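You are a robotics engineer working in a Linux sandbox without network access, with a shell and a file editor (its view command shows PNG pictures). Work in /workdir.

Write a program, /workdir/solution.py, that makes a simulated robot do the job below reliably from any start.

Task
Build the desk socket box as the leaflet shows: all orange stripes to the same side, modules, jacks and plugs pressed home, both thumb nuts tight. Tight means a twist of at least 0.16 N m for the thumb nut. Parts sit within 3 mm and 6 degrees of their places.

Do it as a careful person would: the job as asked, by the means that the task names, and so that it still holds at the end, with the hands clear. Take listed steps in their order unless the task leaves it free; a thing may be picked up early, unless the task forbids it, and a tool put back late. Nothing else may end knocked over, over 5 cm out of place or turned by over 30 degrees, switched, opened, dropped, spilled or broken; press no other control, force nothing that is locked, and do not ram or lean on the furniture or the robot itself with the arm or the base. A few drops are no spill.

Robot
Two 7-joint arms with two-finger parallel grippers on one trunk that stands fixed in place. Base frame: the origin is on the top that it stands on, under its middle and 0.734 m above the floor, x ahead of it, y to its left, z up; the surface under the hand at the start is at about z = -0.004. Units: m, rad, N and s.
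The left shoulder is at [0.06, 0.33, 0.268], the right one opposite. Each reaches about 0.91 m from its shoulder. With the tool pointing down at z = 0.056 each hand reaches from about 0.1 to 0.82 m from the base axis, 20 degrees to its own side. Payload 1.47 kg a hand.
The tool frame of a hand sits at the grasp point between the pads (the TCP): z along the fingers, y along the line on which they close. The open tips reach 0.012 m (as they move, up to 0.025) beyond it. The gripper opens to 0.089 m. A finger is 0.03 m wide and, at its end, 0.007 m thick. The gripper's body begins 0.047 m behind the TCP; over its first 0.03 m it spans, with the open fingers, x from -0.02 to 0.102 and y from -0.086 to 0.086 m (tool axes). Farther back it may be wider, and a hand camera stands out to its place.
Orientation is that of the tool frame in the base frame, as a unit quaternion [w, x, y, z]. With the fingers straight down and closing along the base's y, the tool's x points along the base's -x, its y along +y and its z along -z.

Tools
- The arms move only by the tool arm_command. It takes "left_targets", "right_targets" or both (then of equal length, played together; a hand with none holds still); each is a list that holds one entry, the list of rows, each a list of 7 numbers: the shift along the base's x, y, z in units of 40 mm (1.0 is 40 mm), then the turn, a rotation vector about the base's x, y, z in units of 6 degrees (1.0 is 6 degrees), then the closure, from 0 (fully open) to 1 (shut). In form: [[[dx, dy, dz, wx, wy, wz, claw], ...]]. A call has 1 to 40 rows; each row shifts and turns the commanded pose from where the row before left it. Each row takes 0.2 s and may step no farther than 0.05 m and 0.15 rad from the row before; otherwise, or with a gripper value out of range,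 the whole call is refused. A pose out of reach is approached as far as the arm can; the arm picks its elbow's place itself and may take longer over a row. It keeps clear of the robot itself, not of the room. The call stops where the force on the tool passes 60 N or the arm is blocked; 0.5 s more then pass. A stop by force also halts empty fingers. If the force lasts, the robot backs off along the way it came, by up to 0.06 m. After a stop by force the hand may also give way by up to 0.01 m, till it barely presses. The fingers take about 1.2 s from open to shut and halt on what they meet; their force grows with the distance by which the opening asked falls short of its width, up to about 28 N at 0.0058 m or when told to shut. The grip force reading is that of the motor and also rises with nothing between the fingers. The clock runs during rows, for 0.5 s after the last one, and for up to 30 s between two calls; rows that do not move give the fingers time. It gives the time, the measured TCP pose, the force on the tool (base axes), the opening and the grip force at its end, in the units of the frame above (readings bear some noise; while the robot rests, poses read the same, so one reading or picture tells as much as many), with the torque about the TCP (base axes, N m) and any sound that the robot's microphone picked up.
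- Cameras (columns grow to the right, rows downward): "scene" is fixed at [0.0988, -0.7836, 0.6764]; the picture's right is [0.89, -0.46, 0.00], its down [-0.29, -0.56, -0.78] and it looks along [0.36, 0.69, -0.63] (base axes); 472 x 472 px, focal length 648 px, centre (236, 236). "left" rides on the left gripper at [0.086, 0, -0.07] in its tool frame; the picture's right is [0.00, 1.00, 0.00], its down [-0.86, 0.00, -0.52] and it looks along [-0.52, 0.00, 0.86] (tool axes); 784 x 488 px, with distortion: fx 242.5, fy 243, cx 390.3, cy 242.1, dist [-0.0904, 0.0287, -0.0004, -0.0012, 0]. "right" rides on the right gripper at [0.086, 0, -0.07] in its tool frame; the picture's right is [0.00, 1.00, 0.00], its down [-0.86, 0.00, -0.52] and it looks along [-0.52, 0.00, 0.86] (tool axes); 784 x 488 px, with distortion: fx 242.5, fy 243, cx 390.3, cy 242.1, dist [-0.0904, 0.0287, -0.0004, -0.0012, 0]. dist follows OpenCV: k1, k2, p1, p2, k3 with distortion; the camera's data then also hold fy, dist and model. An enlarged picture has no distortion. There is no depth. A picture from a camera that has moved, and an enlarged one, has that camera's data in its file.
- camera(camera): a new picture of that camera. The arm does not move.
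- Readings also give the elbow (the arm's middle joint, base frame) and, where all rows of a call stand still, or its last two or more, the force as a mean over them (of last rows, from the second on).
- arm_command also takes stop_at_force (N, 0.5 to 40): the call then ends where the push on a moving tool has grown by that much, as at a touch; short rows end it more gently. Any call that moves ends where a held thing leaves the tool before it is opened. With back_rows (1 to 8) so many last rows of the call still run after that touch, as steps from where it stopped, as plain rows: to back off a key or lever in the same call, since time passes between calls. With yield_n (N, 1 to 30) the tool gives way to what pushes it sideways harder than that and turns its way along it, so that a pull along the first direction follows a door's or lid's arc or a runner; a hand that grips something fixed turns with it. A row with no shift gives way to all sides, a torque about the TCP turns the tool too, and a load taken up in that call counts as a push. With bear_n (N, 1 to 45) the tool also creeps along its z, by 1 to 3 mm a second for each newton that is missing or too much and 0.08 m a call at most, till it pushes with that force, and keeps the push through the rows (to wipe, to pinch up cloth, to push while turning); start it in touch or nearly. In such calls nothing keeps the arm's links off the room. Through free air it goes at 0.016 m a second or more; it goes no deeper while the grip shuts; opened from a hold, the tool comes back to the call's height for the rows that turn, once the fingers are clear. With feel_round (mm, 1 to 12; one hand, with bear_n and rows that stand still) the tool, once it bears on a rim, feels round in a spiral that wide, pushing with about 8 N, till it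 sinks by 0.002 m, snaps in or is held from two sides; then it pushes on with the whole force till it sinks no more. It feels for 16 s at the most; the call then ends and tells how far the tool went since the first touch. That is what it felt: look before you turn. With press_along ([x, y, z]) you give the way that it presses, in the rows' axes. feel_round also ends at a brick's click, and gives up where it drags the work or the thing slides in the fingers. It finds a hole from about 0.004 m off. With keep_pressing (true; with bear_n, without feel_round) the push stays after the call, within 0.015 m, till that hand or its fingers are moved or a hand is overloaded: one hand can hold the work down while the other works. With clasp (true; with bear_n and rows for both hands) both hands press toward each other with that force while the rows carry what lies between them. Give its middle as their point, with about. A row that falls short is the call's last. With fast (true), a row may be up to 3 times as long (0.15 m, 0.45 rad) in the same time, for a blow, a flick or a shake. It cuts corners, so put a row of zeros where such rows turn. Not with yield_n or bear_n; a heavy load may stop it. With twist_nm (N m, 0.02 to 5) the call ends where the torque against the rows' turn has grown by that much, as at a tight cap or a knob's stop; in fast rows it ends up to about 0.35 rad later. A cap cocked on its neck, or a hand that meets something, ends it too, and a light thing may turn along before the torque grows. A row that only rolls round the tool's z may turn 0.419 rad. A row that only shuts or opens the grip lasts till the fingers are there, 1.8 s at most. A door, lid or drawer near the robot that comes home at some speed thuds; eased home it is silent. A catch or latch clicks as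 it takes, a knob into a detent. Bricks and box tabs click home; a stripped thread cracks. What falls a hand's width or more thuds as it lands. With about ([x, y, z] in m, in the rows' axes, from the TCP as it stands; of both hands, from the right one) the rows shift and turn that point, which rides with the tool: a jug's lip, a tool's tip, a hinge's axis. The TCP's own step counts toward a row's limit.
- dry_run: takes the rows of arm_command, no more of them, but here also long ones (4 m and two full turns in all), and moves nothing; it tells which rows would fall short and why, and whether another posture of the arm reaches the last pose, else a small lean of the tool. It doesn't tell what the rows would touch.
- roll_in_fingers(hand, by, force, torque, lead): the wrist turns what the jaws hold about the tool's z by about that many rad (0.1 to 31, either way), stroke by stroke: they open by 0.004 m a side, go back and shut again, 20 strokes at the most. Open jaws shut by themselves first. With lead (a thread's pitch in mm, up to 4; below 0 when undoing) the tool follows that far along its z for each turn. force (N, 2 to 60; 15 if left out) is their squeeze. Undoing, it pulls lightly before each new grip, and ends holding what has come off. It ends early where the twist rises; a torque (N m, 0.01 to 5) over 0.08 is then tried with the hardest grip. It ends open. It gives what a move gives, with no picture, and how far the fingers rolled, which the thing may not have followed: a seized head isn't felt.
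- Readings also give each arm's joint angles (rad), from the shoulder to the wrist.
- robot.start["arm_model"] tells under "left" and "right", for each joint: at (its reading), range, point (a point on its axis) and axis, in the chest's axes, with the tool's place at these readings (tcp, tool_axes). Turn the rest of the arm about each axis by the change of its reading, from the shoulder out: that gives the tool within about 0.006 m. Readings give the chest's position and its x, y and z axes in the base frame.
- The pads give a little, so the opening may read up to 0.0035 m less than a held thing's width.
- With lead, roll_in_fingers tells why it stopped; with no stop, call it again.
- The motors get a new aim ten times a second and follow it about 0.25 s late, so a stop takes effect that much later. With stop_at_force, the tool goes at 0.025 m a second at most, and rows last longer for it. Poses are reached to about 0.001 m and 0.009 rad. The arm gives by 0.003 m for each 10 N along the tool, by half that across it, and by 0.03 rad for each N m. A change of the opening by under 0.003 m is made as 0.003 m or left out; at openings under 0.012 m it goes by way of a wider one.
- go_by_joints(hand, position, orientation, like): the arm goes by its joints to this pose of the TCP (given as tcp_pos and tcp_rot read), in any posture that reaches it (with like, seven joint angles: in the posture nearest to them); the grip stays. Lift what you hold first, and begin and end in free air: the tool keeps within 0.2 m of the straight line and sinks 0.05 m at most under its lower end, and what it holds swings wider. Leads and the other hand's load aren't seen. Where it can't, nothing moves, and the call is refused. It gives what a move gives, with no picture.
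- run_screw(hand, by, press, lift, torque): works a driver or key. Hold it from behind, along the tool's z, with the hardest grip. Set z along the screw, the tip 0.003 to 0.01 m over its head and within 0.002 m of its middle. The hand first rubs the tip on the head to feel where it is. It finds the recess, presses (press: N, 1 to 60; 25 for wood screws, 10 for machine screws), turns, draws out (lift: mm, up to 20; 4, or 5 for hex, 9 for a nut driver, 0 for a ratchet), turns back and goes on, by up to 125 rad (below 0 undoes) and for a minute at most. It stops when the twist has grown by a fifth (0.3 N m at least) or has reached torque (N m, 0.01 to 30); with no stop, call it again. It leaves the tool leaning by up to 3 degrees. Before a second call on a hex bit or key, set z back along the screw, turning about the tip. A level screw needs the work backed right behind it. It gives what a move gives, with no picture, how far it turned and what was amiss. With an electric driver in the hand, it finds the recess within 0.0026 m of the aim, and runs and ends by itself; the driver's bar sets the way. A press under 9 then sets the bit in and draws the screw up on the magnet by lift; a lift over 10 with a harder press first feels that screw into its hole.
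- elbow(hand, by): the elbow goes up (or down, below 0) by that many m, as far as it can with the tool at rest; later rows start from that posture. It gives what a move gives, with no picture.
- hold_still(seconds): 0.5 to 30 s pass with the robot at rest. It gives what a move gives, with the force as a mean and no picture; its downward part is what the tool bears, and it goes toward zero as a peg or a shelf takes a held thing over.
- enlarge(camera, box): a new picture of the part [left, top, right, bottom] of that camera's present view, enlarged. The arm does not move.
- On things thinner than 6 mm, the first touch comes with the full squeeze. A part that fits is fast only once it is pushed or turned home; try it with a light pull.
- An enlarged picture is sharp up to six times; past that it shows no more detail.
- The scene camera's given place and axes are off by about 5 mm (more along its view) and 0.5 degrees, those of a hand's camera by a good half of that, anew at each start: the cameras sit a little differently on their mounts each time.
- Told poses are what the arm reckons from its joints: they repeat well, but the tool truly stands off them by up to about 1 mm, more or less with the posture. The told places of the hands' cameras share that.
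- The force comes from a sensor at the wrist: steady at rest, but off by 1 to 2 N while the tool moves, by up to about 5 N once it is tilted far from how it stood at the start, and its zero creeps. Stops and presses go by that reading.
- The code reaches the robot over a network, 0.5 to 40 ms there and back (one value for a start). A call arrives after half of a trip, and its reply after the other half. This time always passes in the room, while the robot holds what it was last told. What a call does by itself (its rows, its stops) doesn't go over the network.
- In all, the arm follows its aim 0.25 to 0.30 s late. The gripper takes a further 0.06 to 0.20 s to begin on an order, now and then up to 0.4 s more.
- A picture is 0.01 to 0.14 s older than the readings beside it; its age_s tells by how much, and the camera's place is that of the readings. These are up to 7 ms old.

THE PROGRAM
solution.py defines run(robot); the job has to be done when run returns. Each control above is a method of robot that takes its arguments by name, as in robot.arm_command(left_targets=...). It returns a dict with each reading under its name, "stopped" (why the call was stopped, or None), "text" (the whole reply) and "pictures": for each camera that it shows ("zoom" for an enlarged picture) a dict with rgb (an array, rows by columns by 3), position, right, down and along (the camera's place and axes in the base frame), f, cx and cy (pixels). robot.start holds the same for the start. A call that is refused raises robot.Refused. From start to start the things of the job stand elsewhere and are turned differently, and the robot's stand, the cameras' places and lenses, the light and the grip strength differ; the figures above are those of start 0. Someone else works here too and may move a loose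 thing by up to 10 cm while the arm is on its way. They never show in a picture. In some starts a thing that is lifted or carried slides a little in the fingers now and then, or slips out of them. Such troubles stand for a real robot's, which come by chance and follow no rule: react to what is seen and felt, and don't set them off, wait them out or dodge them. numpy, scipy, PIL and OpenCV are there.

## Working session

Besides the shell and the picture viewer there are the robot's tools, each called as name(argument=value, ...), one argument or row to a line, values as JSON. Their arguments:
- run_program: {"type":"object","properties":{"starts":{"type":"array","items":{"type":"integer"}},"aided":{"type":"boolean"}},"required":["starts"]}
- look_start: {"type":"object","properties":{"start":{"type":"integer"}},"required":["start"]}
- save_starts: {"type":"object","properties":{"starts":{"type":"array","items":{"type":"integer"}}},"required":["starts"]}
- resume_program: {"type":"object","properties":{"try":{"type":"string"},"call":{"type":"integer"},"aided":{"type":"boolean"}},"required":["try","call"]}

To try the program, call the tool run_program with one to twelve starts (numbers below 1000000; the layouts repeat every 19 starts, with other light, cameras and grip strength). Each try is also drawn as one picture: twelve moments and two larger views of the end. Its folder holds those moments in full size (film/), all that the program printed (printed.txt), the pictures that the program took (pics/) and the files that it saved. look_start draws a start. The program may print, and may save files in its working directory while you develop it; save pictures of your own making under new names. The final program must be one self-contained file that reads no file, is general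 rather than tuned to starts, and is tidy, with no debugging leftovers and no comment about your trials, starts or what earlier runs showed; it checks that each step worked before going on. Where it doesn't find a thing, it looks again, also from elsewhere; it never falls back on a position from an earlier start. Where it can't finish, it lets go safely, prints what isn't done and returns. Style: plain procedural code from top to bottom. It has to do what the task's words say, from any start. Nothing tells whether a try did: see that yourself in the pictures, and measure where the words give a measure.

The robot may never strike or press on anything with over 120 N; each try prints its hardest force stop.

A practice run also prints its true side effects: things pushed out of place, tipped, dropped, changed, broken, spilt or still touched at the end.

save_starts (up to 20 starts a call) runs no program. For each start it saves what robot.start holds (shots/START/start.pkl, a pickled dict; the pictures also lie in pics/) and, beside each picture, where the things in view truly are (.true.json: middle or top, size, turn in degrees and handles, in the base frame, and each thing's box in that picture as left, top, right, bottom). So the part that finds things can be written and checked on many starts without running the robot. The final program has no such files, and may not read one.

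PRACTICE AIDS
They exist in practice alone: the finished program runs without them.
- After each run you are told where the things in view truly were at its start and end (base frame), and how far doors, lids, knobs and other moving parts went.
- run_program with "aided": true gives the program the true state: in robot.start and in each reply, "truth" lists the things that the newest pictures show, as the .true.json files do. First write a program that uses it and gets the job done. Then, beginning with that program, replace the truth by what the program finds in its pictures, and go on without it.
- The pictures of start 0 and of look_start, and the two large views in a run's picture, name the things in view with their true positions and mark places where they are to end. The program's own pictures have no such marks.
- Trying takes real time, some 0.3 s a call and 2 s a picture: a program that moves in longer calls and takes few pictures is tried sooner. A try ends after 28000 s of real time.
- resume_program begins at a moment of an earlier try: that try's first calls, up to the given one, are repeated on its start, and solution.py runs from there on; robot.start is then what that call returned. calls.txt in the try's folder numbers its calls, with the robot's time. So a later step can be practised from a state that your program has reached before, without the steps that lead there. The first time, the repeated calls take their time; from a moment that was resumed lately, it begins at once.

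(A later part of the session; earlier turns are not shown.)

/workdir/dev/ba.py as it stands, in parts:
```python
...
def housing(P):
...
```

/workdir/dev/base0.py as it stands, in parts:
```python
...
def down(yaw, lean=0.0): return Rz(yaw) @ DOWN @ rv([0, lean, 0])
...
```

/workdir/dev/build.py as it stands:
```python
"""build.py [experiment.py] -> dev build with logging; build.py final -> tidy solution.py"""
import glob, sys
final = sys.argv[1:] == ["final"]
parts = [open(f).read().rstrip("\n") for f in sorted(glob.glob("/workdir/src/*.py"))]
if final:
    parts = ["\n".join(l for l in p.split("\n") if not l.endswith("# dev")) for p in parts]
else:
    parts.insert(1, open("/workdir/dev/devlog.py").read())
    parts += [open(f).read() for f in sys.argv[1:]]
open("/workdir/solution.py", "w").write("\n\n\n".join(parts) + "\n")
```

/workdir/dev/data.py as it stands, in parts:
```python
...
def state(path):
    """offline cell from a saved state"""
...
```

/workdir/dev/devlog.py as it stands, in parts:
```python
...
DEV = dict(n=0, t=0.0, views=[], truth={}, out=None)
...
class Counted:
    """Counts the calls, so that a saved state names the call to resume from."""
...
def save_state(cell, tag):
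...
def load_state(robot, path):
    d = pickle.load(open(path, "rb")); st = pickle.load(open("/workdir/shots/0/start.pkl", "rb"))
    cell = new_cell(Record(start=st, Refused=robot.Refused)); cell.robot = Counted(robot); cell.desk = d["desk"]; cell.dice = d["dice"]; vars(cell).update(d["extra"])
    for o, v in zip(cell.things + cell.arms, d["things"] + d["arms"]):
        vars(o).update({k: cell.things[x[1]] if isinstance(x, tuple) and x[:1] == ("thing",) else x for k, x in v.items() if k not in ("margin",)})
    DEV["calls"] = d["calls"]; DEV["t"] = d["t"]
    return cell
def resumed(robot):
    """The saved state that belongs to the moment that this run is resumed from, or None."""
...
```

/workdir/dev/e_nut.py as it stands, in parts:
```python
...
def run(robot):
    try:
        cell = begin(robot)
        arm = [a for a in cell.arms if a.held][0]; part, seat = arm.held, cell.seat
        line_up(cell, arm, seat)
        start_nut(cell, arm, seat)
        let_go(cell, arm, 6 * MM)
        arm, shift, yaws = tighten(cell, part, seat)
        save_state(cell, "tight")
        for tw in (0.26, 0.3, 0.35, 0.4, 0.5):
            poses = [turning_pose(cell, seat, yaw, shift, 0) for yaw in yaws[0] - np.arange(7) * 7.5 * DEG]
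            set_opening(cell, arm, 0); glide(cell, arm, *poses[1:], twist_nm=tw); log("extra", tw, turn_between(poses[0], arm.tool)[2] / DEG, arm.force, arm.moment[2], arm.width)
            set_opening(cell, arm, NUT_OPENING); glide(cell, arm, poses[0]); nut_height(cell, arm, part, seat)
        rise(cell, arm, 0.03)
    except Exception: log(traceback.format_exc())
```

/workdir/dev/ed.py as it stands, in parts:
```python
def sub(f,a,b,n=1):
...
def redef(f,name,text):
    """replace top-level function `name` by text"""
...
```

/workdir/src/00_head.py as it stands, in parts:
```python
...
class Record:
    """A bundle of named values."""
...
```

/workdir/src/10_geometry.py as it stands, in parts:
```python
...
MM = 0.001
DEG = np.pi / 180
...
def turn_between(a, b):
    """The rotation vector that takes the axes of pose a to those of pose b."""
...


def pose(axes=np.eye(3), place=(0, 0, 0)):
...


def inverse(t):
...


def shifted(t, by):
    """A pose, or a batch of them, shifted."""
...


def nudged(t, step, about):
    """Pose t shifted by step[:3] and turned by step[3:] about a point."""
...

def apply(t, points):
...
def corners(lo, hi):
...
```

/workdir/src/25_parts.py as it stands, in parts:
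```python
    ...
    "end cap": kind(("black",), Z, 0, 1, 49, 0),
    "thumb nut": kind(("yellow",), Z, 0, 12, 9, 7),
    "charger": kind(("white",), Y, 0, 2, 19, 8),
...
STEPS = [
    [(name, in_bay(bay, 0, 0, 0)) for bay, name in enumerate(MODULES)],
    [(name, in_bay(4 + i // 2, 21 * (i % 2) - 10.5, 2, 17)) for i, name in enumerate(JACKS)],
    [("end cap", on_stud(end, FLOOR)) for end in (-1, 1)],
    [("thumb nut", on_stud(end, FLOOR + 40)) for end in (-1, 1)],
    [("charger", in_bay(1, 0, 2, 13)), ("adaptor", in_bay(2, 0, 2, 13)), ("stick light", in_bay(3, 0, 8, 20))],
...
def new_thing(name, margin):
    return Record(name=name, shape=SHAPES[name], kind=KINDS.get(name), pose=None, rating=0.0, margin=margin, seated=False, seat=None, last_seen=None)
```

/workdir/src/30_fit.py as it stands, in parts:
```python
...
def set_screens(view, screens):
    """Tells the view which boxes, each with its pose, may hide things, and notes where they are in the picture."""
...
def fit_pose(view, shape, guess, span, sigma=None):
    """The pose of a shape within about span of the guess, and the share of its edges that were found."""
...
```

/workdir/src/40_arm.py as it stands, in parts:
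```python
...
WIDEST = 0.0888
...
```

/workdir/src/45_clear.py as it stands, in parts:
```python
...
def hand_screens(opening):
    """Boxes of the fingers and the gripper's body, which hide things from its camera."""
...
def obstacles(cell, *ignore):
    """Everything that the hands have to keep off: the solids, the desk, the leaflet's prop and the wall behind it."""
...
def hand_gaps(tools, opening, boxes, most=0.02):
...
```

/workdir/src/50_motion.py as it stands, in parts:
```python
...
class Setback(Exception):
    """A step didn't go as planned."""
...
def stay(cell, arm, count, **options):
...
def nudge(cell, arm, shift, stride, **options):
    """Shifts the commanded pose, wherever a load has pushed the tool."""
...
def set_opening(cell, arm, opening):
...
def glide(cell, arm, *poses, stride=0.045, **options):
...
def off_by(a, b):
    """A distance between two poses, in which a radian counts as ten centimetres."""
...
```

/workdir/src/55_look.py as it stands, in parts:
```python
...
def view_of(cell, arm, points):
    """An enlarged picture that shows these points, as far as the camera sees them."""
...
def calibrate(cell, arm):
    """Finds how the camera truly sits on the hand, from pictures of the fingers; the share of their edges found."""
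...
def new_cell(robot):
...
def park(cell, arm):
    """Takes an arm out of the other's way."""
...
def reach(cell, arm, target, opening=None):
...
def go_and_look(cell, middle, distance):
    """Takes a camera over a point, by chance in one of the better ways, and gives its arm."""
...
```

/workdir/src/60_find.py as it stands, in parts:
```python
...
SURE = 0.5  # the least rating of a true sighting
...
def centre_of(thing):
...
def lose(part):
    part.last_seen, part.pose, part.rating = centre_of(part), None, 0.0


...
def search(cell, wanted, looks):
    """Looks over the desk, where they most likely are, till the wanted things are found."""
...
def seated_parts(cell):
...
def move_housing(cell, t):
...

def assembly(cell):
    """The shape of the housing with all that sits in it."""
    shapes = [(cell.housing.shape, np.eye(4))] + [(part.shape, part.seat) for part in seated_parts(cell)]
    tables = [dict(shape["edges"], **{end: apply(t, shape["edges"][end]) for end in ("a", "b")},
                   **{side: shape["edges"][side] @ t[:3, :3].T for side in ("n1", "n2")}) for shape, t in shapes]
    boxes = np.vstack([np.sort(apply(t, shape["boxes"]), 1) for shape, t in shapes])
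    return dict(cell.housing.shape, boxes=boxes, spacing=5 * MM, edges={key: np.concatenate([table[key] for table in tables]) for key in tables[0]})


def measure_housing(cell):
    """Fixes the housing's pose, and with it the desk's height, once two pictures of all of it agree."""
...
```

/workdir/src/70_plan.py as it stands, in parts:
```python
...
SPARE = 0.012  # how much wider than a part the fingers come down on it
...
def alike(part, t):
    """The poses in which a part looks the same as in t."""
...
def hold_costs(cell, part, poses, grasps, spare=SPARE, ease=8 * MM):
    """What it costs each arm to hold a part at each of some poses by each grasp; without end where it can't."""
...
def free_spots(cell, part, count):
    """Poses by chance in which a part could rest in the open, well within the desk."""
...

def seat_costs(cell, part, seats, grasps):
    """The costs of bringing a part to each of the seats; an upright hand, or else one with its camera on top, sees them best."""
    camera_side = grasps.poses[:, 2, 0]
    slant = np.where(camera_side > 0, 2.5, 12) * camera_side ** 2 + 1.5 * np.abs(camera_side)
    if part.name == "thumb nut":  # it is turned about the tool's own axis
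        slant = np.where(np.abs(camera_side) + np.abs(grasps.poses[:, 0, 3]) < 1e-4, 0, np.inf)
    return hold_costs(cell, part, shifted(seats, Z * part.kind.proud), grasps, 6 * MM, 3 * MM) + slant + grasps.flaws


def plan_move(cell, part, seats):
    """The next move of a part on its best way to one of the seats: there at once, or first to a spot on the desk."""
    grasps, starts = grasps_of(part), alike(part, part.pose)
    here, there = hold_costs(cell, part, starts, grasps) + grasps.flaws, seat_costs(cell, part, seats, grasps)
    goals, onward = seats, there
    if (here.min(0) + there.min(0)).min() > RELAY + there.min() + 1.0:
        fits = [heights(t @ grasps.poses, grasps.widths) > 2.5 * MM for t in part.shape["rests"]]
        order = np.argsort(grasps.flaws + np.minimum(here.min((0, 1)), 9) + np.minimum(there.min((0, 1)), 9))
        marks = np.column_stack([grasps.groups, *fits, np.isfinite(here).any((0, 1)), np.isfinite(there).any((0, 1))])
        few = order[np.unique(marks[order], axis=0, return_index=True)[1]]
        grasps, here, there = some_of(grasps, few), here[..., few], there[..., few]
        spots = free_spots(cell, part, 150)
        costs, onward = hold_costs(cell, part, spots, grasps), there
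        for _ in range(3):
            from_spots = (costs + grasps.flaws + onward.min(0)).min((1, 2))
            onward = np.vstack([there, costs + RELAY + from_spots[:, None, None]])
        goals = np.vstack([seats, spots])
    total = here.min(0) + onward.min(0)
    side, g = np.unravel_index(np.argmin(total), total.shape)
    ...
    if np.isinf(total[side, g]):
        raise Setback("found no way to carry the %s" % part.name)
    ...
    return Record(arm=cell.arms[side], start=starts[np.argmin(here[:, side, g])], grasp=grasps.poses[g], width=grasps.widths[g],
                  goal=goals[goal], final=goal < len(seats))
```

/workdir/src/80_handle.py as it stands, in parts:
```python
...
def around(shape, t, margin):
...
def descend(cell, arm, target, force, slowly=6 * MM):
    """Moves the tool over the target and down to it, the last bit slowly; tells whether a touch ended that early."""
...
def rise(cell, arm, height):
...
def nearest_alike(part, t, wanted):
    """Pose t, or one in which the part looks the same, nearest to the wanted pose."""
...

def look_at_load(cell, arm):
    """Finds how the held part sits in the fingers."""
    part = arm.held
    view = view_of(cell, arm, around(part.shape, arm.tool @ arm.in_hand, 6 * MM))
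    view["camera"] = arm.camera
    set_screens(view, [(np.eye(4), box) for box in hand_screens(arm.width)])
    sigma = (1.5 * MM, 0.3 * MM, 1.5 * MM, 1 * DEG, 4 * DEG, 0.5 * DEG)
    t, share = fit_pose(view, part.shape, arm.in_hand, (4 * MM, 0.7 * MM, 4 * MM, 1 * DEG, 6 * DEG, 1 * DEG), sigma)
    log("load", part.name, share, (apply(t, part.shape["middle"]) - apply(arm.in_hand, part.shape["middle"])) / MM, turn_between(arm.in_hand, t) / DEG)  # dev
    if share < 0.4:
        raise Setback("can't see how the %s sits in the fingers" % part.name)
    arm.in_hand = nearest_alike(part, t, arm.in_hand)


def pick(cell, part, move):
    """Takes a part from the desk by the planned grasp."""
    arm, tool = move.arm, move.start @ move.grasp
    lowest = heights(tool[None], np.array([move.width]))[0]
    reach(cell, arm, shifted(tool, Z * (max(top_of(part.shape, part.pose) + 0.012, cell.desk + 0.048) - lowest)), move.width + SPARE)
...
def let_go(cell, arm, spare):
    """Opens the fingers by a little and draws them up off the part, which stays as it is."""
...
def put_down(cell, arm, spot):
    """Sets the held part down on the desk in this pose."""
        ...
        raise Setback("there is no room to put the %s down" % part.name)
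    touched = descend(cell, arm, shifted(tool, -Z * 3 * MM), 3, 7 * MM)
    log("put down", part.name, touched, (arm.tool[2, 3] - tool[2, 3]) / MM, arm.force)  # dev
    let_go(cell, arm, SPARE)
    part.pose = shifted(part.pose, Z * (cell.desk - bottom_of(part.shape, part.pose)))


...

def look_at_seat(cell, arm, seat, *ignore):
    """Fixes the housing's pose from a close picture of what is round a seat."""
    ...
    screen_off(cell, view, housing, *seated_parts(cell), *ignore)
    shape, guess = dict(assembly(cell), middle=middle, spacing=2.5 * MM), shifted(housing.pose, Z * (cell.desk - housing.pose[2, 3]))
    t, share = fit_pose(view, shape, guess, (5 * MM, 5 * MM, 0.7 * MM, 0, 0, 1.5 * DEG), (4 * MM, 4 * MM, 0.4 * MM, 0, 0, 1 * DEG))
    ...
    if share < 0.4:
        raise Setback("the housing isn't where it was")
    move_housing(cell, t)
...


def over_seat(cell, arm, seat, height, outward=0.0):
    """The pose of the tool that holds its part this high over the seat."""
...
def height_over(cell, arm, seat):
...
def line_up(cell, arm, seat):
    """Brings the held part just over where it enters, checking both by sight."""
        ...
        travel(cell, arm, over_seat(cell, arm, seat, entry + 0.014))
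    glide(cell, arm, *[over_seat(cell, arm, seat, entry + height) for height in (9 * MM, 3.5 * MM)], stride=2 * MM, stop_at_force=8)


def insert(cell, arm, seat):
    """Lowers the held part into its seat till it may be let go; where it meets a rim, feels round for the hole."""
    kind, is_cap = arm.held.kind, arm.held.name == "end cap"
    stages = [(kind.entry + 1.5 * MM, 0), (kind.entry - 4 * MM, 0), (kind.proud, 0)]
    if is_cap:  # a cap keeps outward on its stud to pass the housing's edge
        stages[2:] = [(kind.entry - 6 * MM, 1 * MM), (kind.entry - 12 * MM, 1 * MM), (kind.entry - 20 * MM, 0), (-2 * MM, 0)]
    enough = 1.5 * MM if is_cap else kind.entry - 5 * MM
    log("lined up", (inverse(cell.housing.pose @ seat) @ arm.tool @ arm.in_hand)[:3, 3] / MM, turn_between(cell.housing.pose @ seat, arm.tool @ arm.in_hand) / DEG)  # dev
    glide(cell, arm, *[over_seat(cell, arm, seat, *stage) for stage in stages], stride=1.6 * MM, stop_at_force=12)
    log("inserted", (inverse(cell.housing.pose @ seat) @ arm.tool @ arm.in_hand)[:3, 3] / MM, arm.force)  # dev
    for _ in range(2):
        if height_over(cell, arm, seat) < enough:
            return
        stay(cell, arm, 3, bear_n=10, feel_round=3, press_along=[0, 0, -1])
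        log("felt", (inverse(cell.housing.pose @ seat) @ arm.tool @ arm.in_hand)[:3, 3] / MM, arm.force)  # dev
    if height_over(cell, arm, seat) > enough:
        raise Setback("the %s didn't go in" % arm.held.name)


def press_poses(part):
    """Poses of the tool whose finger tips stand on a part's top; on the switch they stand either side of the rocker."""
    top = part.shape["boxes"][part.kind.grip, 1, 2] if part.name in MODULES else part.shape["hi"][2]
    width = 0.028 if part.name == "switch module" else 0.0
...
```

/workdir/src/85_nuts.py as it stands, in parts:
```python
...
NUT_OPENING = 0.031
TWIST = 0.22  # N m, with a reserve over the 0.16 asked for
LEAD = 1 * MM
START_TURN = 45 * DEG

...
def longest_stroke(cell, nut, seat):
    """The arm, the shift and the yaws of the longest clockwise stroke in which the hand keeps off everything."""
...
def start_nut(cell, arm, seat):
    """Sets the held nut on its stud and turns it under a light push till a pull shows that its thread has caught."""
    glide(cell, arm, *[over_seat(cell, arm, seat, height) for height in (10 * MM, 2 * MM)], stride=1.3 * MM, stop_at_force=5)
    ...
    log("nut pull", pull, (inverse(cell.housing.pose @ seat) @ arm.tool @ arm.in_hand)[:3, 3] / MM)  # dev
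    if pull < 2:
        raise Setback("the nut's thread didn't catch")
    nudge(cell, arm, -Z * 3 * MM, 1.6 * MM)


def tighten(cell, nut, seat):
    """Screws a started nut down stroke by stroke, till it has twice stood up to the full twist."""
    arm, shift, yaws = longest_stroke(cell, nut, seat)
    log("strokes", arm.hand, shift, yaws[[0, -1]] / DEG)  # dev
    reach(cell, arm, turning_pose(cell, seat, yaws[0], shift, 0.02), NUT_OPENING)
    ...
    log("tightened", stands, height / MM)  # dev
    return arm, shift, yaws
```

View /workdir/v/a.png

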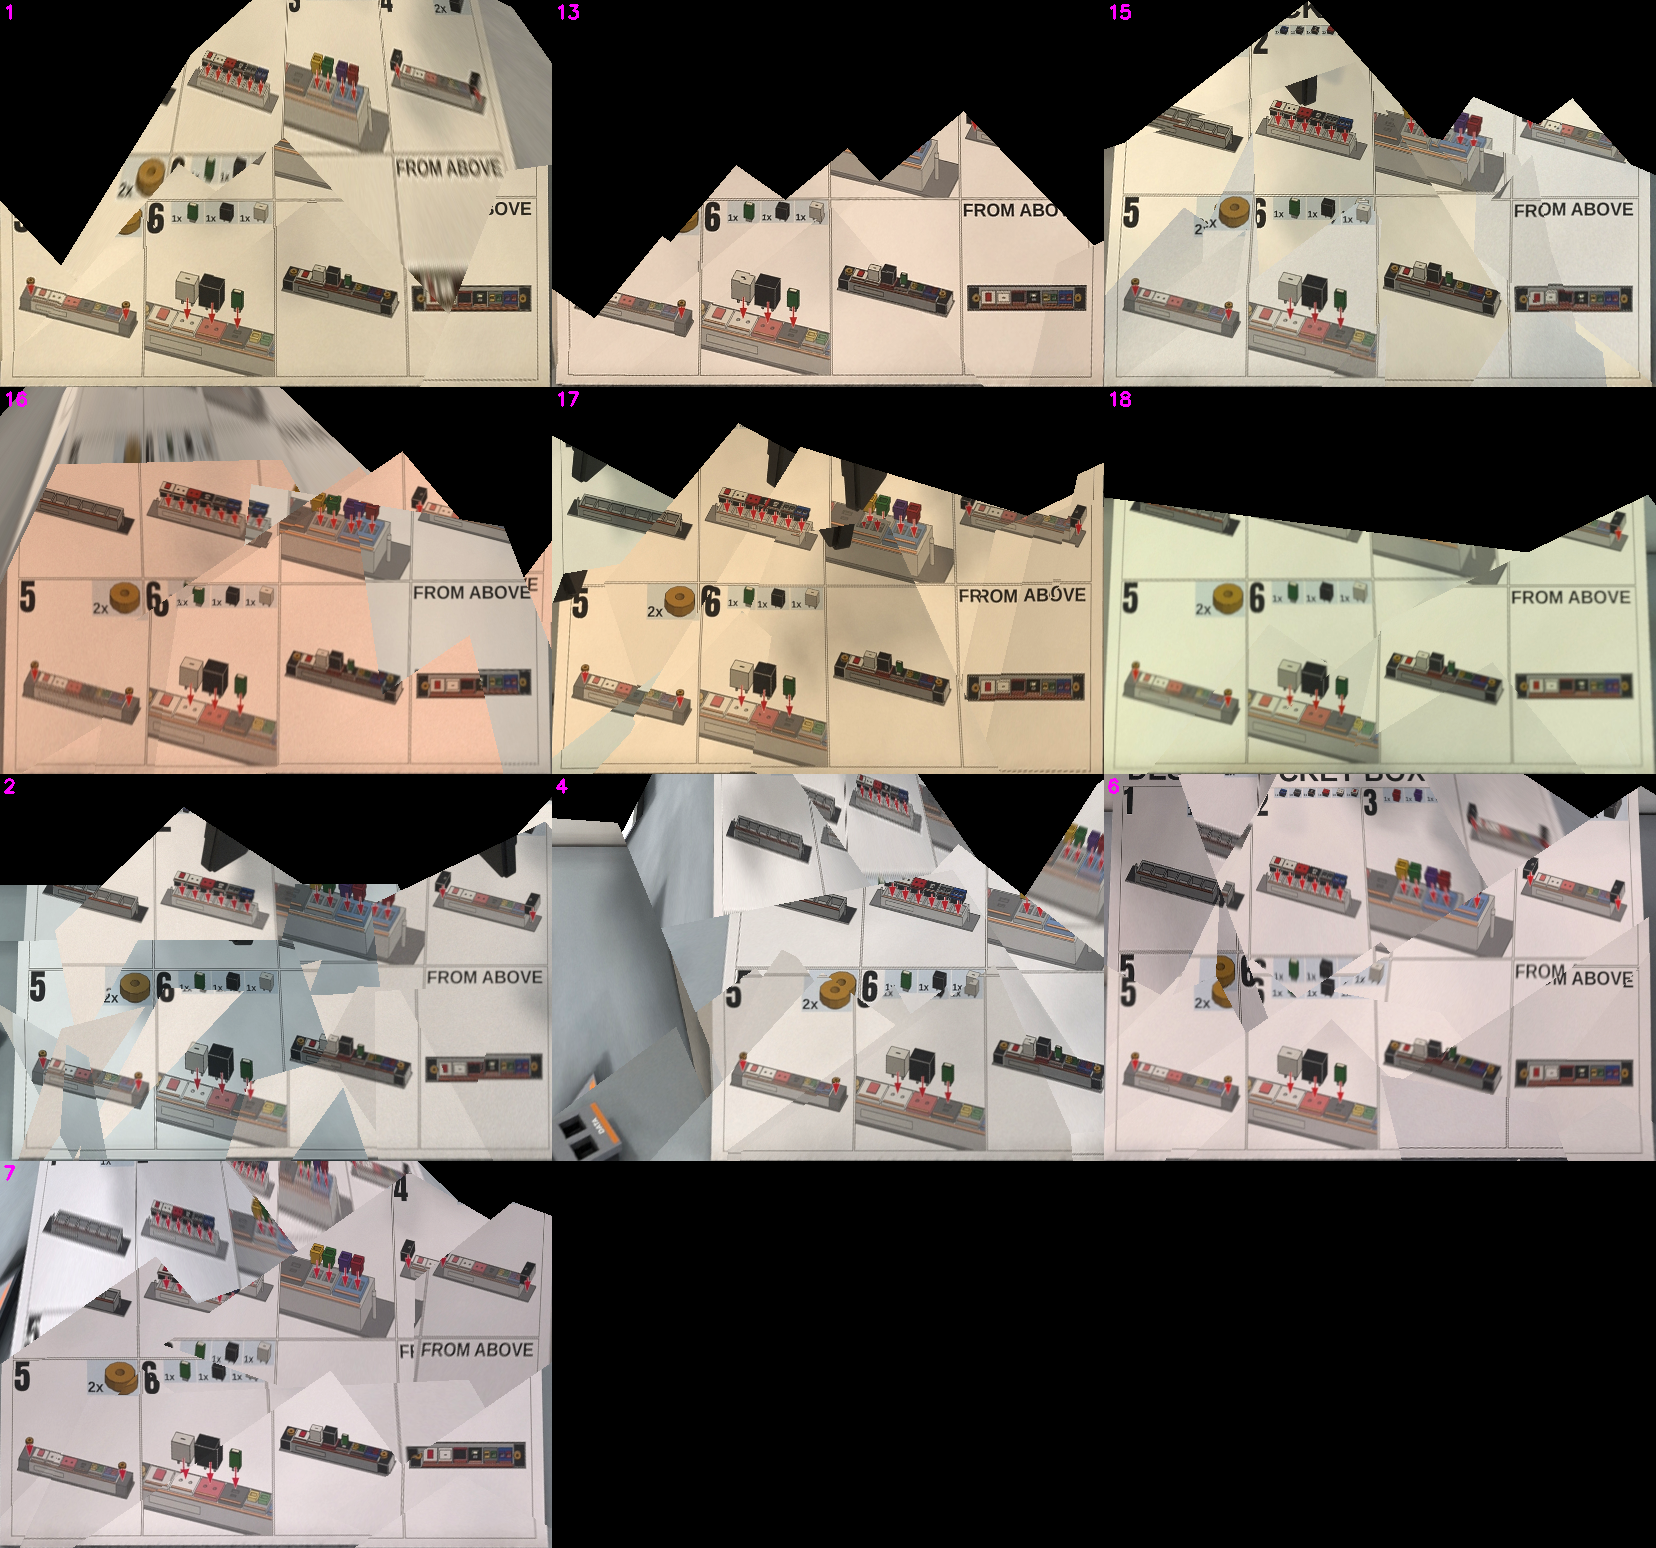

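```bash
cd /workdir
cat > /tmp/e.py <<'E'
exec(open('/workdir/dev/ed.py').read())
sub('25','''seated=False, seat=None, last_seen=None)''','''seated=False, home=False, seat=None,
                  last_seen=None, setbacks=0)''')
sub('25','''"thumb nut": kind(("yellow",), Z, 0, 12, 9, 7)''','''"thumb nut": kind(("yellow",), Z, 0, 12, 9, 5.5)''')
redef('70','seat_costs','''
def seat_costs(cell, part, seats, grasps):
    """The costs of bringing a part to each of the seats; an upright hand, or else one with its camera on top, sees them best."""
    camera_side = grasps.poses[:, 2, 0]
    slant = np.where(camera_side > 0, 2.5, 12) * camera_side ** 2 + 1.5 * np.abs(camera_side)
    costs = hold_costs(cell, part, shifted(seats, Z * part.kind.proud), grasps, 6 * MM, 3 * MM)
    if part.name == "thumb nut":  # an upright hand turns it on through the next two of its like poses
        slant = np.where(np.abs(camera_side) < 1e-4, 0, np.inf)
        costs = np.max([np.roll(costs, i, 0) for i in range(3)], 0)
    return costs + slant + grasps.flaws
''')
sub('70','''    here, there = hold_costs(cell, part, starts, grasps) + grasps.flaws, seat_costs(cell, part, seats, grasps)
''','''    whim = 0.5 * part.setbacks * cell.dice.random((len(starts), 2, grasps.groups[-1] // 6 + 1))[..., grasps.groups // 6]
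    here, there = hold_costs(cell, part, starts, grasps) + grasps.flaws + whim, seat_costs(cell, part, seats, grasps)
''')
sub('70','''goal=goals[goal], final=goal < len(seats))''','''goal=goals[goal], seat=goal if goal < len(seats) else None)


def spot_for_load(cell, arm):
    """Where the held part is best put down as it sits in the fingers; if need be, it is let go a little over the desk."""
    grasp = Record(poses=inverse(arm.in_hand)[None], widths=np.array([arm.width]), groups=np.zeros(1, int))
    spots = free_spots(cell, arm.held, 600)
    costs = np.min([hold_costs(cell, arm.held, shifted(spots, Z * lift), grasp)[:, cell.arms.index(arm), 0] + 600 * lift
                    for lift in (0, 5 * MM, 15 * MM)], 0)
    if np.isinf(costs.min()):
        raise Setback("found no place to put the %s down" % arm.held.name)
    return spots[np.argmin(costs + 2 * np.linalg.norm(spots[:, :3, 3] - arm.tool[:3, 3], axis=1))]''')
redef('80','look_at_load','''
def look_at_load(cell, arm):
    """Finds how the held part sits in the fingers, where it may have slid."""
    part, middle = arm.held, apply(arm.in_hand, arm.held.shape["middle"])
    view = view_of(cell, arm, around(part.shape, arm.tool @ arm.in_hand, 8 * MM))
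    view["camera"] = arm.camera
    set_screens(view, [(np.eye(4), box) for box in hand_screens(arm.width)])
    span, sigma = (4 * MM, 0.7 * MM, 4 * MM, 1 * DEG, 6 * DEG, 1 * DEG), (1.5 * MM, 0.3 * MM, 1.5 * MM, 1 * DEG, 4 * DEG, 0.5 * DEG)
    t, share = fit_pose(view, part.shape, arm.in_hand, span, sigma)
    slides = [np.array([x * MM, 0, z * MM, 0, angle * DEG, 0]) for x in (-5, 5) for z in (0, 8) for angle in (-12, 0, 12)]
    slid, better = max((fit_pose(view, part.shape, nudged(arm.in_hand, slide, middle), span, sigma) for slide in slides), key=lambda fit: fit[1])
    log("load", part.name, share, (apply(t, part.shape["middle"]) - middle) / MM, turn_between(arm.in_hand, t) / DEG, "or", better, (apply(slid, part.shape["middle"]) - middle) / MM, turn_between(arm.in_hand, slid)[1] / DEG)  # dev
    if better > share + 0.08:
        t, share = fit_pose(view, part.shape, slid, span, sigma)
    if share < 0.4:
        raise Setback("can't see how the %s sits in the fingers" % part.name)
    arm.in_hand = nearest_alike(part, t, arm.in_hand)
''')
sub('80','''    let_go(cell, arm, SPARE)
''','''    if arm.tool[2, 3] > tool[2, 3] + 0.018:
        raise Setback("something lies where the %s was to be put down" % part.name)
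    let_go(cell, arm, SPARE)
''')
sub('80','''    touched = descend(cell, arm, shifted(tool, -Z * 3 * MM), 3, 7 * MM)
    log("put down", part.name, touched,''','''    descend(cell, arm, shifted(tool, -Z * 3 * MM), 3, 7 * MM)
    log("put down", part.name,''')
sub('80','''    glide(cell, arm, *[over_seat(cell, arm, seat, entry + height) for''','''    room = hand_gaps(over_seat(cell, arm, seat, arm.held.kind.proud)[None], arm.width + 3 * MM, obstacles(cell))[0]
    if room < -1.5 * MM:
        raise Setback("the %s sits badly in the fingers" % arm.held.name)
    glide(cell, arm, *[over_seat(cell, arm, seat, entry + height) for''')
redef('80','insert','''
def insert(cell, arm, seat):
    """Lowers the held part into its seat, feeling for the hole where it meets a rim; tells whether it may be let go."""
    kind, is_cap = arm.held.kind, arm.held.name == "end cap"
    stages = [(kind.entry + 1.5 * MM, 0), (kind.entry - 4 * MM, 0), (kind.proud, 0)]
    if is_cap:  # a cap keeps outward on its stud to pass the housing's edge
        stages[2:] = [(kind.entry - 6 * MM, 1 * MM), (kind.entry - 12 * MM, 1 * MM), (kind.entry - 20 * MM, 0), (-2 * MM, 0)]
    enough = 1.5 * MM if is_cap else kind.entry - 5 * MM
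    log("lined up", (inverse(cell.housing.pose @ seat) @ arm.tool @ arm.in_hand)[:3, 3] / MM, turn_between(cell.housing.pose @ seat, arm.tool @ arm.in_hand) / DEG)  # dev
    glide(cell, arm, *[over_seat(cell, arm, seat, *stage) for stage in stages], stride=1.6 * MM, stop_at_force=12)
    log("inserted", (inverse(cell.housing.pose @ seat) @ arm.tool @ arm.in_hand)[:3, 3] / MM, arm.force)  # dev
    for feel in (False, True, False):
        height = height_over(cell, arm, seat)
        if height < enough:
            break
        if feel:
            stay(cell, arm, 3, bear_n=10, feel_round=3, press_along=[0, 0, -1])
        else:
            nudge(cell, arm, Z * (stages[-1][0] - height - 2 * MM), 1.6 * MM, stop_at_force=14)
        log("felt" if feel else "pushed", (inverse(cell.housing.pose @ seat) @ arm.tool @ arm.in_hand)[:3, 3] / MM, arm.force)  # dev
    return height_over(cell, arm, seat) < enough
''')
redef('80','press','''
def push_till_snap(cell, arm, unloaded):
    """Pushes straight down, harder and harder till a snap is heard or the force is spent, and eases off."""
    pushed, cell.heard = np.zeros(3), ""
    for _ in range(12):
        force = arm.force - unloaded
        if force[2] > FIRMEST or "snap" in cell.heard:
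            break
        step = force * (0.5 * MM, 0.5 * MM, 0) - Z * 4.5 * MM
        pushed = (pushed + step) * (not nudge(cell, arm, step, 1.3 * MM)["stopped"])
        log("pressed", arm.tool[:3, 3] / MM, arm.force - unloaded, arm.width / MM, pushed / MM)  # dev
    nudge(cell, arm, Z * 4 * MM - pushed, 6 * MM)


def press(cell, part):
    """Presses a part home with the finger tips, and then feels that it has stayed down."""
    presses, home = press_poses(part), cell.housing.pose @ part.seat
    costs = hold_costs(cell, part, home[None], presses, 0, 2 * MM)[0] + presses.flaws + part.setbacks * cell.dice.random(len(presses.poses))
    costs += [[3 * off_by(arm.tool, home @ t) for t in presses.poses] for arm in cell.arms]
    side, best = np.unravel_index(np.argmin(costs), costs.shape)
    if np.isinf(costs[side, best]):
        raise Setback("found no way to press the %s" % part.name)
    arm, tool = cell.arms[side], home @ presses.poses[best]
    reach(cell, arm, shifted(tool, Z * (part.kind.entry + 4 * MM)), presses.widths[best])
    unloaded = arm.force
    for pushes in range(4):
        touched = descend(cell, arm, shifted(tool, -Z * 6 * MM), 4, 0.016)
        proud = arm.tool[2, 3] - tool[2, 3]
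        log("press touch", touched, (arm.tool[:3, 3] - tool[:3, 3]) / MM, arm.force - unloaded)  # dev
        part.home = pushes > 0 and abs(proud) < (2 * MM if "snap" in cell.heard else 1.2 * MM)
        if part.home or proud < -3 * MM or pushes == 3:
            break
        push_till_snap(cell, arm, unloaded)
    rise(cell, arm, 0.02)
    if proud < -3 * MM:
        lose(part)
    if not part.home:
        raise Setback("the %s isn't home" % part.name)
''')
sub('80','''def look_at_seat(''','''FIRMEST = 44  # N, more than any push fit takes


def look_at_seat(''')
sub('60','''    part.last_seen, part.pose, part.rating = centre_of(part), None, 0.0''','''    part.last_seen, part.pose, part.rating, part.seated = centre_of(part), None, 0.0, False''')
sub('85','TWIST = 0.22','TWIST = 0.28')
sub('85','START_TURN = 45','START_TURN = 60')
sub('85','''    if pull < 2:
        raise Setback("the nut's thread didn't catch")
    nudge(cell, arm, -Z * 3 * MM, 1.6 * MM)
''','''    nudge(cell, arm, -Z * 3 * MM, 1.6 * MM)
    return pull > 2
''')
sub('85','''"""Sets the held nut on its stud and turns it under a light push till a pull shows that its thread has caught."""''','''"""Sets the held nut on its stud and turns it under a light push; tells whether it then stands a pull."""''')
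sub('85','''def tighten(cell, nut, seat):''','''def tighten(cell, nut):''')
sub('85','''    arm, shift, yaws = longest_stroke(cell, nut, seat)
''','''    seat = nut.seat
    arm, shift, yaws = longest_stroke(cell, nut, seat)
''')
sub('85','''    return arm, shift, yaws
''','''    rise(cell, arm, 0.03)
    nut.home = stands == 2 and height < 1.2 * MM
    if not nut.home:
        raise Setback("the nut isn't tight")
''')
sub('80','''    shape, guess = dict(assembly(cell), middle''','''    shape, guess = dict(assembly(cell, *ignore), middle''')
sub('60','''def assembly(cell):''','''def assembly(cell, *ignore):''')
sub('60','''[(part.shape, part.seat) for part in seated_parts(cell)]''','''[(part.shape, part.seat) for part in seated_parts(cell) if part not in ignore]''')
sub('80','''        raise Setback("the housing isn't where it was")''','''        housing.rating = SURE
        raise Setback("the housing isn't where it was")''')
E
python3 /tmp/e.py
cat > src/90_job.py <<'E'
# ---------------------------------------------------------------- the job

PATIENCE = 10  # how many setbacks one part may have


def get_bearings(cell):
    """Sees to it that the cameras are calibrated and that the housing's pose is sure; then looks for all the rest."""
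    for arm in cell.arms:
        if arm.camera is arm.told_camera:
            park(cell, arm)
            calibrate(cell, arm)
    if cell.housing.rating < 1:
        search(cell, [cell.housing], 12)
        if cell.housing.pose is None:
            raise Setback("can't find the housing")
        measure_housing(cell)
        search(cell, cell.things, 10)
        log("FOUND", [(t.name, round(float(t.rating), 2)) for t in cell.things])  # dev
        save_state(cell, "survey")  # dev


def free_hands(cell):
    """Draws the hands up out of whatever they were at, and puts down what they hold."""
    for arm in cell.arms:
        if arm.tool[2, 3] < cell.desk + 0.14:
            if not arm.held and arm.width > arm.opening + 2 * MM:
                set_opening(cell, arm, min(arm.width + 8 * MM, WIDEST))
            rise(cell, arm, 0.06)
    for arm in cell.arms:
        if arm.held:
            put_down(cell, arm, spot_for_load(cell, arm))


def fetch(cell, part, seat):
    """Gets a part into a hand that can seat it, taking it anew where that is needed; gives the arm and the seat, suitably turned."""
    seats = alike(part, seat)
    for _ in range(6):
        search(cell, [part], 6)
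        if part.pose is None:
            raise Setback("can't find the %s" % part.name)
        move = plan_move(cell, part, cell.housing.pose @ seats)
        pick(cell, part, move)
        if move.seat is not None:
            return move.arm, seats[move.seat]
        put_down(cell, move.arm, move.goal)
    raise Setback("can't get a good hold on the %s" % part.name)


def place(cell, part, seat):
    """Brings a part from the desk into its seat, far enough to stay there."""
    arm, seat = fetch(cell, part, seat)
    for _ in range(3):
        line_up(cell, arm, seat)
        if start_nut(cell, arm, seat) if part.name == "thumb nut" else insert(cell, arm, seat):
            let_go(cell, arm, 6 * MM)
            part.seated, part.seat = True, seat
            return
        rise(cell, arm, part.kind.entry + 0.014 - height_over(cell, arm, seat))
    raise Setback("the %s didn't go in" % part.name)


def part_for(cell, name, seat):
    """The part that sits in a seat already, or else the nearest loose one of that name."""
    def distance(part):
        if part.seated:
            return -1 if np.allclose(part.seat[:3, 3], seat[:3, 3]) else np.inf
        if part.pose is None or cell.housing.pose is None:
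            return 9 + part.setbacks
        return np.linalg.norm(part.pose[:3, 3] - (cell.housing.pose @ seat)[:3, 3]) + 0.3 * part.setbacks
    return min((part for part in cell.parts if part.name == name), key=distance)


def do_step(cell, step):
    """Fits the parts of one of the leaflet's steps; one that gives trouble waits for the others. Tells whether all are home."""
    while True:
        todo = [(part_for(cell, name, seat), seat) for name, seat in step]
        part, seat = min(todo, key=lambda job: (job[0].home, not job[0].seated, job[0].setbacks // 3))
        if part.home or part.setbacks >= PATIENCE:
            return part.home
        try:
            free_hands(cell)
            get_bearings(cell)
            log("=====", part.name)  # dev
            if not part.seated:
                place(cell, part, seat)
                save_state(cell, "placed " + part.name)  # dev
            if part.name == "thumb nut":
                tighten(cell, part)
            elif part.name == "end cap":
                part.home = True
            else:
                press(cell, part)
            move_housing(cell, cell.housing.pose)
            save_state(cell, "done " + part.name)  # dev
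        except (Setback, cell.robot.Refused) as setback:
            log("SETBACK", setback)  # dev
            part.setbacks += 1
            save_state(cell, "setback " + part.name)  # dev


def withdraw(cell):
    """Lets go of everything and takes the hands clear of the work."""
    for _ in range(5):
        try:
            free_hands(cell)
            for arm in cell.arms:
                park(cell, arm)
            return
        except (Setback, cell.robot.Refused) as setback:
            print("While withdrawing:", setback)


def run(robot):
    cell = new_cell(robot)
    cell = dev_begin(cell)  # dev
    for step in STEPS:
        if not do_step(cell, step):
            break
    dev_end(cell)  # dev
    withdraw(cell)
    undone = [part.name for part in cell.parts if not part.home]
    print("Not done: " + ", ".join(undone) if undone else "The socket box is built.")
E
cat > dev/e_run.py <<'E'
def dev_begin(cell):
    other = resumed(cell.robot)
    if other:
        for p in other.parts:
            if p.seated and not DEV.get("has_home"): p.home = p.name != "red jack"
        if not DEV.get("has_home") and other.parts[12].pose is not None and other.parts[12].pose[2, 3] > 0.03:
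            p = other.parts[12]; p.seated = p.home = True; p.seat = STEPS[3][0][1]
        for p in other.parts:
            if p.seated: p.seat[:3, 3] = min([s[:3, 3] for st in STEPS for _, s in st], key=lambda v: np.linalg.norm(v - p.seat[:3, 3]))
        return other
    cell.robot = Counted(cell.robot)
    return cell


def dev_end(cell):
    try:
        free_hands(cell)
        arm = go_and_look(cell, apply(cell.housing.pose, Z * 0.05), 0.3)
        view_of(cell, arm, apply(cell.housing.pose, corners((-0.19, -0.04, 0), (0.0, 0.04, 0.1))))
        view_of(cell, arm, apply(cell.housing.pose, corners((0.0, -0.04, 0), (0.19, 0.04, 0.08))))
    except Exception: log(traceback.format_exc())


real_run = run
def run(robot):
    try: real_run(robot)
    except Exception: log(traceback.format_exc()); print("CRASH")
    log("END cpu %.0f" % time.process_time())
E
python3 - <<'E'
exec(open('/workdir/dev/ed.py').read())
sub('/workdir/dev/devlog.py','''    DEV["calls"] = d["calls"]; DEV["t"] = d["t"]''','''    DEV["calls"] = d["calls"]; DEV["t"] = d["t"]; DEV["has_home"] = "home" in d["things"][0]''')
E
python3 dev/build.py dev/e_run.py && python3 -c "
exec(open('dev/data.py').read())
c=state(sorted(glob.glob('runs/025_start1/state/*'))[-1])
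for p in c.parts: print(p.name,p.seated,None if p.pose is None else p.pose[:3,3])
p=c.parts[12]; p.seated=True; p.seat=STEPS[3][0][1]
def log(*a): print(*a)
for name,seat in STEPS[3][1:]+STEPS[4]:
    p=part_for(c,name,seat)
    for i in range(5):
        t0=time.time(); m=plan_move(c,p,c.housing.pose@alike(p,seat)); print(m.arm.hand,m.grasp[:3,3],m.grasp[:3,2],m.width,m.seat,time.time()-t0); p.pose=m.goal
        if m.seat is not None: break
    p.seated=True;p.seat=seat
    if name=='thumb nut': r=longest_stroke(c,p,seat); print(r[0].hand,r[1],r[2][[0,-1]]/DEG)
"
```

```text
switch module True [0.36  0.092 0.021]
white socket module True [0.351 0.045 0.021]
red socket module True [ 0.343 -0.002  0.021]
charging module True [ 0.334 -0.049  0.021]
data module True [ 0.326 -0.097  0.021]
phone module True [ 0.317 -0.144  0.021]
yellow jack True [ 0.33  -0.087  0.038]
green jack True [ 0.326 -0.107  0.038]
purple jack True [ 0.321 -0.134  0.038]
red jack True [ 0.317 -0.155  0.038]
end cap True [0.367 0.13  0.004]
end cap True [ 0.31  -0.182  0.004]
thumb nut False [0.367 0.13  0.044]
thumb nut False [ 0.464 -0.01  -0.001]
charger False [ 0.435 -0.106  0.011]
adaptor False [ 0.245 -0.28   0.012]
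stick light False [ 0.384 -0.335  0.013]
plan thumb nut 3.8994339424962643 direct 3.8994339424962643 here 2.0515320080690955 there 1.691292801496316
left [0.01 0.   0.03] [ 0.  0. -1.] 0.0242 1 1.0885052680969238
left 0.009000000000000001 [-145. -205.]
plan charger 6.354791088574185 direct 6.354791088574185 here 0.35382280147452333 there 0.12112751853706154
right [0.    0.023 0.049] [ 0.    -0.94  -0.342] 0.036000000000000004 1 0.9982802867889404
plan adaptor 7.88829651358334 direct 7.88829651358334 here 0.4302455385518841 there 0.09864830860222144
right [0.    0.03  0.071] [ 0.    -0.819 -0.574] 0.0396 1 1.075685977935791
plan stick light 0.7534902340852382 direct 0.7534902340852382 here 0.21011214137641998 there 0.1637230775476742
left [-0.003  0.     0.049] [ 0.174  0.    -0.985] 0.01 0 0.4007682800292969
```

resume_program(
  try="025_start1",
  call=664,
)

```text
start 1: the program ran to its end; ended at 1040 s after 0 calls; force stops 0; side effects: none; picture: runs/026_start1/film.png
truly, at the start (base frame, m): socket housing middle [0.335, -0.025, 0.026], turned -101.0 degrees; end cap middle [0.086, -0.188, 0.019], turned -5.0 degrees; end cap middle [0.161, -0.197, 0.019], turned -3.0 degrees; switch module middle [0.293, 0.284, 0.017], turned 110.0 degrees; socket module middle [0.204, 0.065, 0.015], turned -52.0 degrees; socket module middle [0.372, 0.437, 0.015], turned -97.0 degrees; charging module middle [0.556, 0.492, 0.015], turned 1.0 degrees; data module middle [0.368, 0.245, 0.015], turned 2.0 degrees; phone module middle [0.455, 0.218, 0.015], turned -120.0 degrees; network jack middle [0.597, 0.283, 0.007], turned 143.0 degrees; network jack middle [0.503, 0.375, 0.007], turned 51.0 degrees; network jack middle [0.125, 0.004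, 0.007], turned -27.0 degrees; network jack middle [0.503, 0.138, 0.007], turned -63.0 degrees; tablet charger middle [0.429, -0.076, 0.012], turned -165.0 degrees; power adaptor middle [0.277, -0.294, 0.014], turned 64.0 degrees; stick light middle [0.384, -0.334, 0.038], turned -92.0 degrees
truly, at the end (base frame, m): socket housing middle [0.338, -0.025, 0.026], turned -101.0 degrees; end cap middle [0.308, -0.189, 0.025], turned -101.0 degrees; end cap middle [0.368, 0.138, 0.025], turned 79.0 degrees; switch module middle [0.36, 0.093, 0.039], turned -101.0 degrees; socket module middle [0.352, 0.045, 0.037], turned -101.0 degrees; socket module middle [0.343, -0.002, 0.037], turned -101.0 degrees; charging module middle [0.334, -0.049, 0.037], turned -100.0 degrees; data module middle [0.325, -0.096, 0.037], turned -101.0 degrees; phone module middle [0.317, -0.143, 0.037], turned -100.0 degrees; network jack middle [0.329, -0.086, 0.05], turned -101.0 degrees; network jack middle [0.325, -0.107, 0.05], turned 79.0 degrees; network jack middle [0.32, -0.133, 0.05], turned -100.0 degrees; network jack middle [0.316, -0.154, 0.056], turned -100.0 degrees; tablet charger middle [0.429, -0.076, 0.012], turned -165.0 degrees; thumb nut middle [0.367, 0.13, 0.052], turned 4.0 degrees; thumb nut middle [0.464, -0.009, 0.006], turned 8.0 degrees
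CRASH
```

```bash
cd /workdir && dev/L 026 12; grep STATE runs/025_start1/log.txt; sed -n '660,668p' runs/025_start1/calls.txt | cut -c1-100
```

```text
1039.7 Traceback (most recent call last):
 File "solution.py", line 1994, in run
 try: real_run(robot)
 ~~~~~~~~^^^^^^^
 File "solution.py", line 1958, in run
 cell = new_cell(robot)
 File "solution.py", line 999, in new_cell
 ~~~~~~~~~~~~~~~~~^^^^^^^^^^
KeyError: 'left'

1039.7 END cpu 1
1039.7 STATE tight call 666
660 1036.8 s arm_command
661 1037.7 s arm_command
662 1038.4 s arm_command
663 1038.4 s enlarge
664 1039.7 s hold_still
665 1040.8 s arm_command
666 1041.8 s arm_command
667 1043.2 s arm_command
668 1043.9 s arm_command
```

```bash
cd /workdir && python3 - <<'E'
exec(open('/workdir/dev/ed.py').read())
sub('90','''    cell = dev_begin(cell)  # dev
''','')
sub('/workdir/dev/e_run.py','''def dev_begin(cell):
    other = resumed(cell.robot)''','''real_new_cell = new_cell
def new_cell(robot):
    if isinstance(robot, Record): return real_new_cell(robot)
    other = resumed(robot)''')
sub('/workdir/dev/e_run.py','''    cell.robot = Counted(cell.robot)
    return cell''','''    return real_new_cell(Counted(robot))''')
E
python3 dev/build.py dev/e_run.py
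```

```text
(no output)
```

resume_program(
  try="025_start1",
  call=664,
)

```text
start 1: the program ran to its end; ended at 1965 s after 658 calls; force stops 0; side effects: none; picture: runs/027_start1/film.png
truly, at the start (base frame, m): socket housing middle [0.335, -0.025, 0.026], turned -101.0 degrees; end cap middle [0.086, -0.188, 0.019], turned -5.0 degrees; end cap middle [0.161, -0.197, 0.019], turned -3.0 degrees; switch module middle [0.293, 0.284, 0.017], turned 110.0 degrees; socket module middle [0.204, 0.065, 0.015], turned -52.0 degrees; socket module middle [0.372, 0.437, 0.015], turned -97.0 degrees; charging module middle [0.556, 0.492, 0.015], turned 1.0 degrees; data module middle [0.368, 0.245, 0.015], turned 2.0 degrees; phone module middle [0.455, 0.218, 0.015], turned -120.0 degrees; network jack middle [0.597, 0.283, 0.007], turned 143.0 degrees; network jack middle [0.503, 0.375, 0.007], turned 51.0 degrees; network jack middle [0.125, 0.004, 0.007], turned -27.0 degrees; network jack middle [0.503, 0.138, 0.007], turned -63.0 degrees; tablet charger middle [0.429, -0.076, 0.012], turned -165.0 degrees; power adaptor middle [0.277, -0.294, 0.014], turned 64.0 degrees; stick light middle [0.384, -0.334, 0.038], turned -92.0 degrees
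truly, at the end (base frame, m): socket housing middle [0.339, -0.019, 0.026], turned -101.0 degrees; end cap middle [0.306, -0.182, 0.025], turned -101.0 degrees; end cap middle [0.371, 0.144, 0.025], turned 78.0 degrees; switch module middle [0.362, 0.099, 0.039], turned -101.0 degrees; socket module middle [0.353, 0.052, 0.037], turned -101.0 degrees; socket module middle [0.343, 0.005, 0.037], turned -101.0 degrees; charging module middle [0.334, -0.042, 0.037], turned -101.0 degrees; data module middle [0.325, -0.089, 0.037], turned -101.0 degrees; phone module middle [0.315, -0.136, 0.037], turned -101.0 degrees; network jack middle [0.329, -0.079, 0.05], turned -101.0 degrees; network jack middle [0.325, -0.1, 0.05], turned 79.0 degrees; network jack middle [0.319, -0.126, 0.05], turned -101.0 degrees; network jack middle [0.315, -0.147, 0.05], turned -101.0 degrees; tablet charger middle [0.355, 0.052, 0.065], turned 79.0 degrees; power adaptor middle [0.345, 0.005, 0.069], turned 79.0 degrees; stick light middle [0.342, -0.044, 0.067], turned -104.0 degrees
Not done: stick light
```

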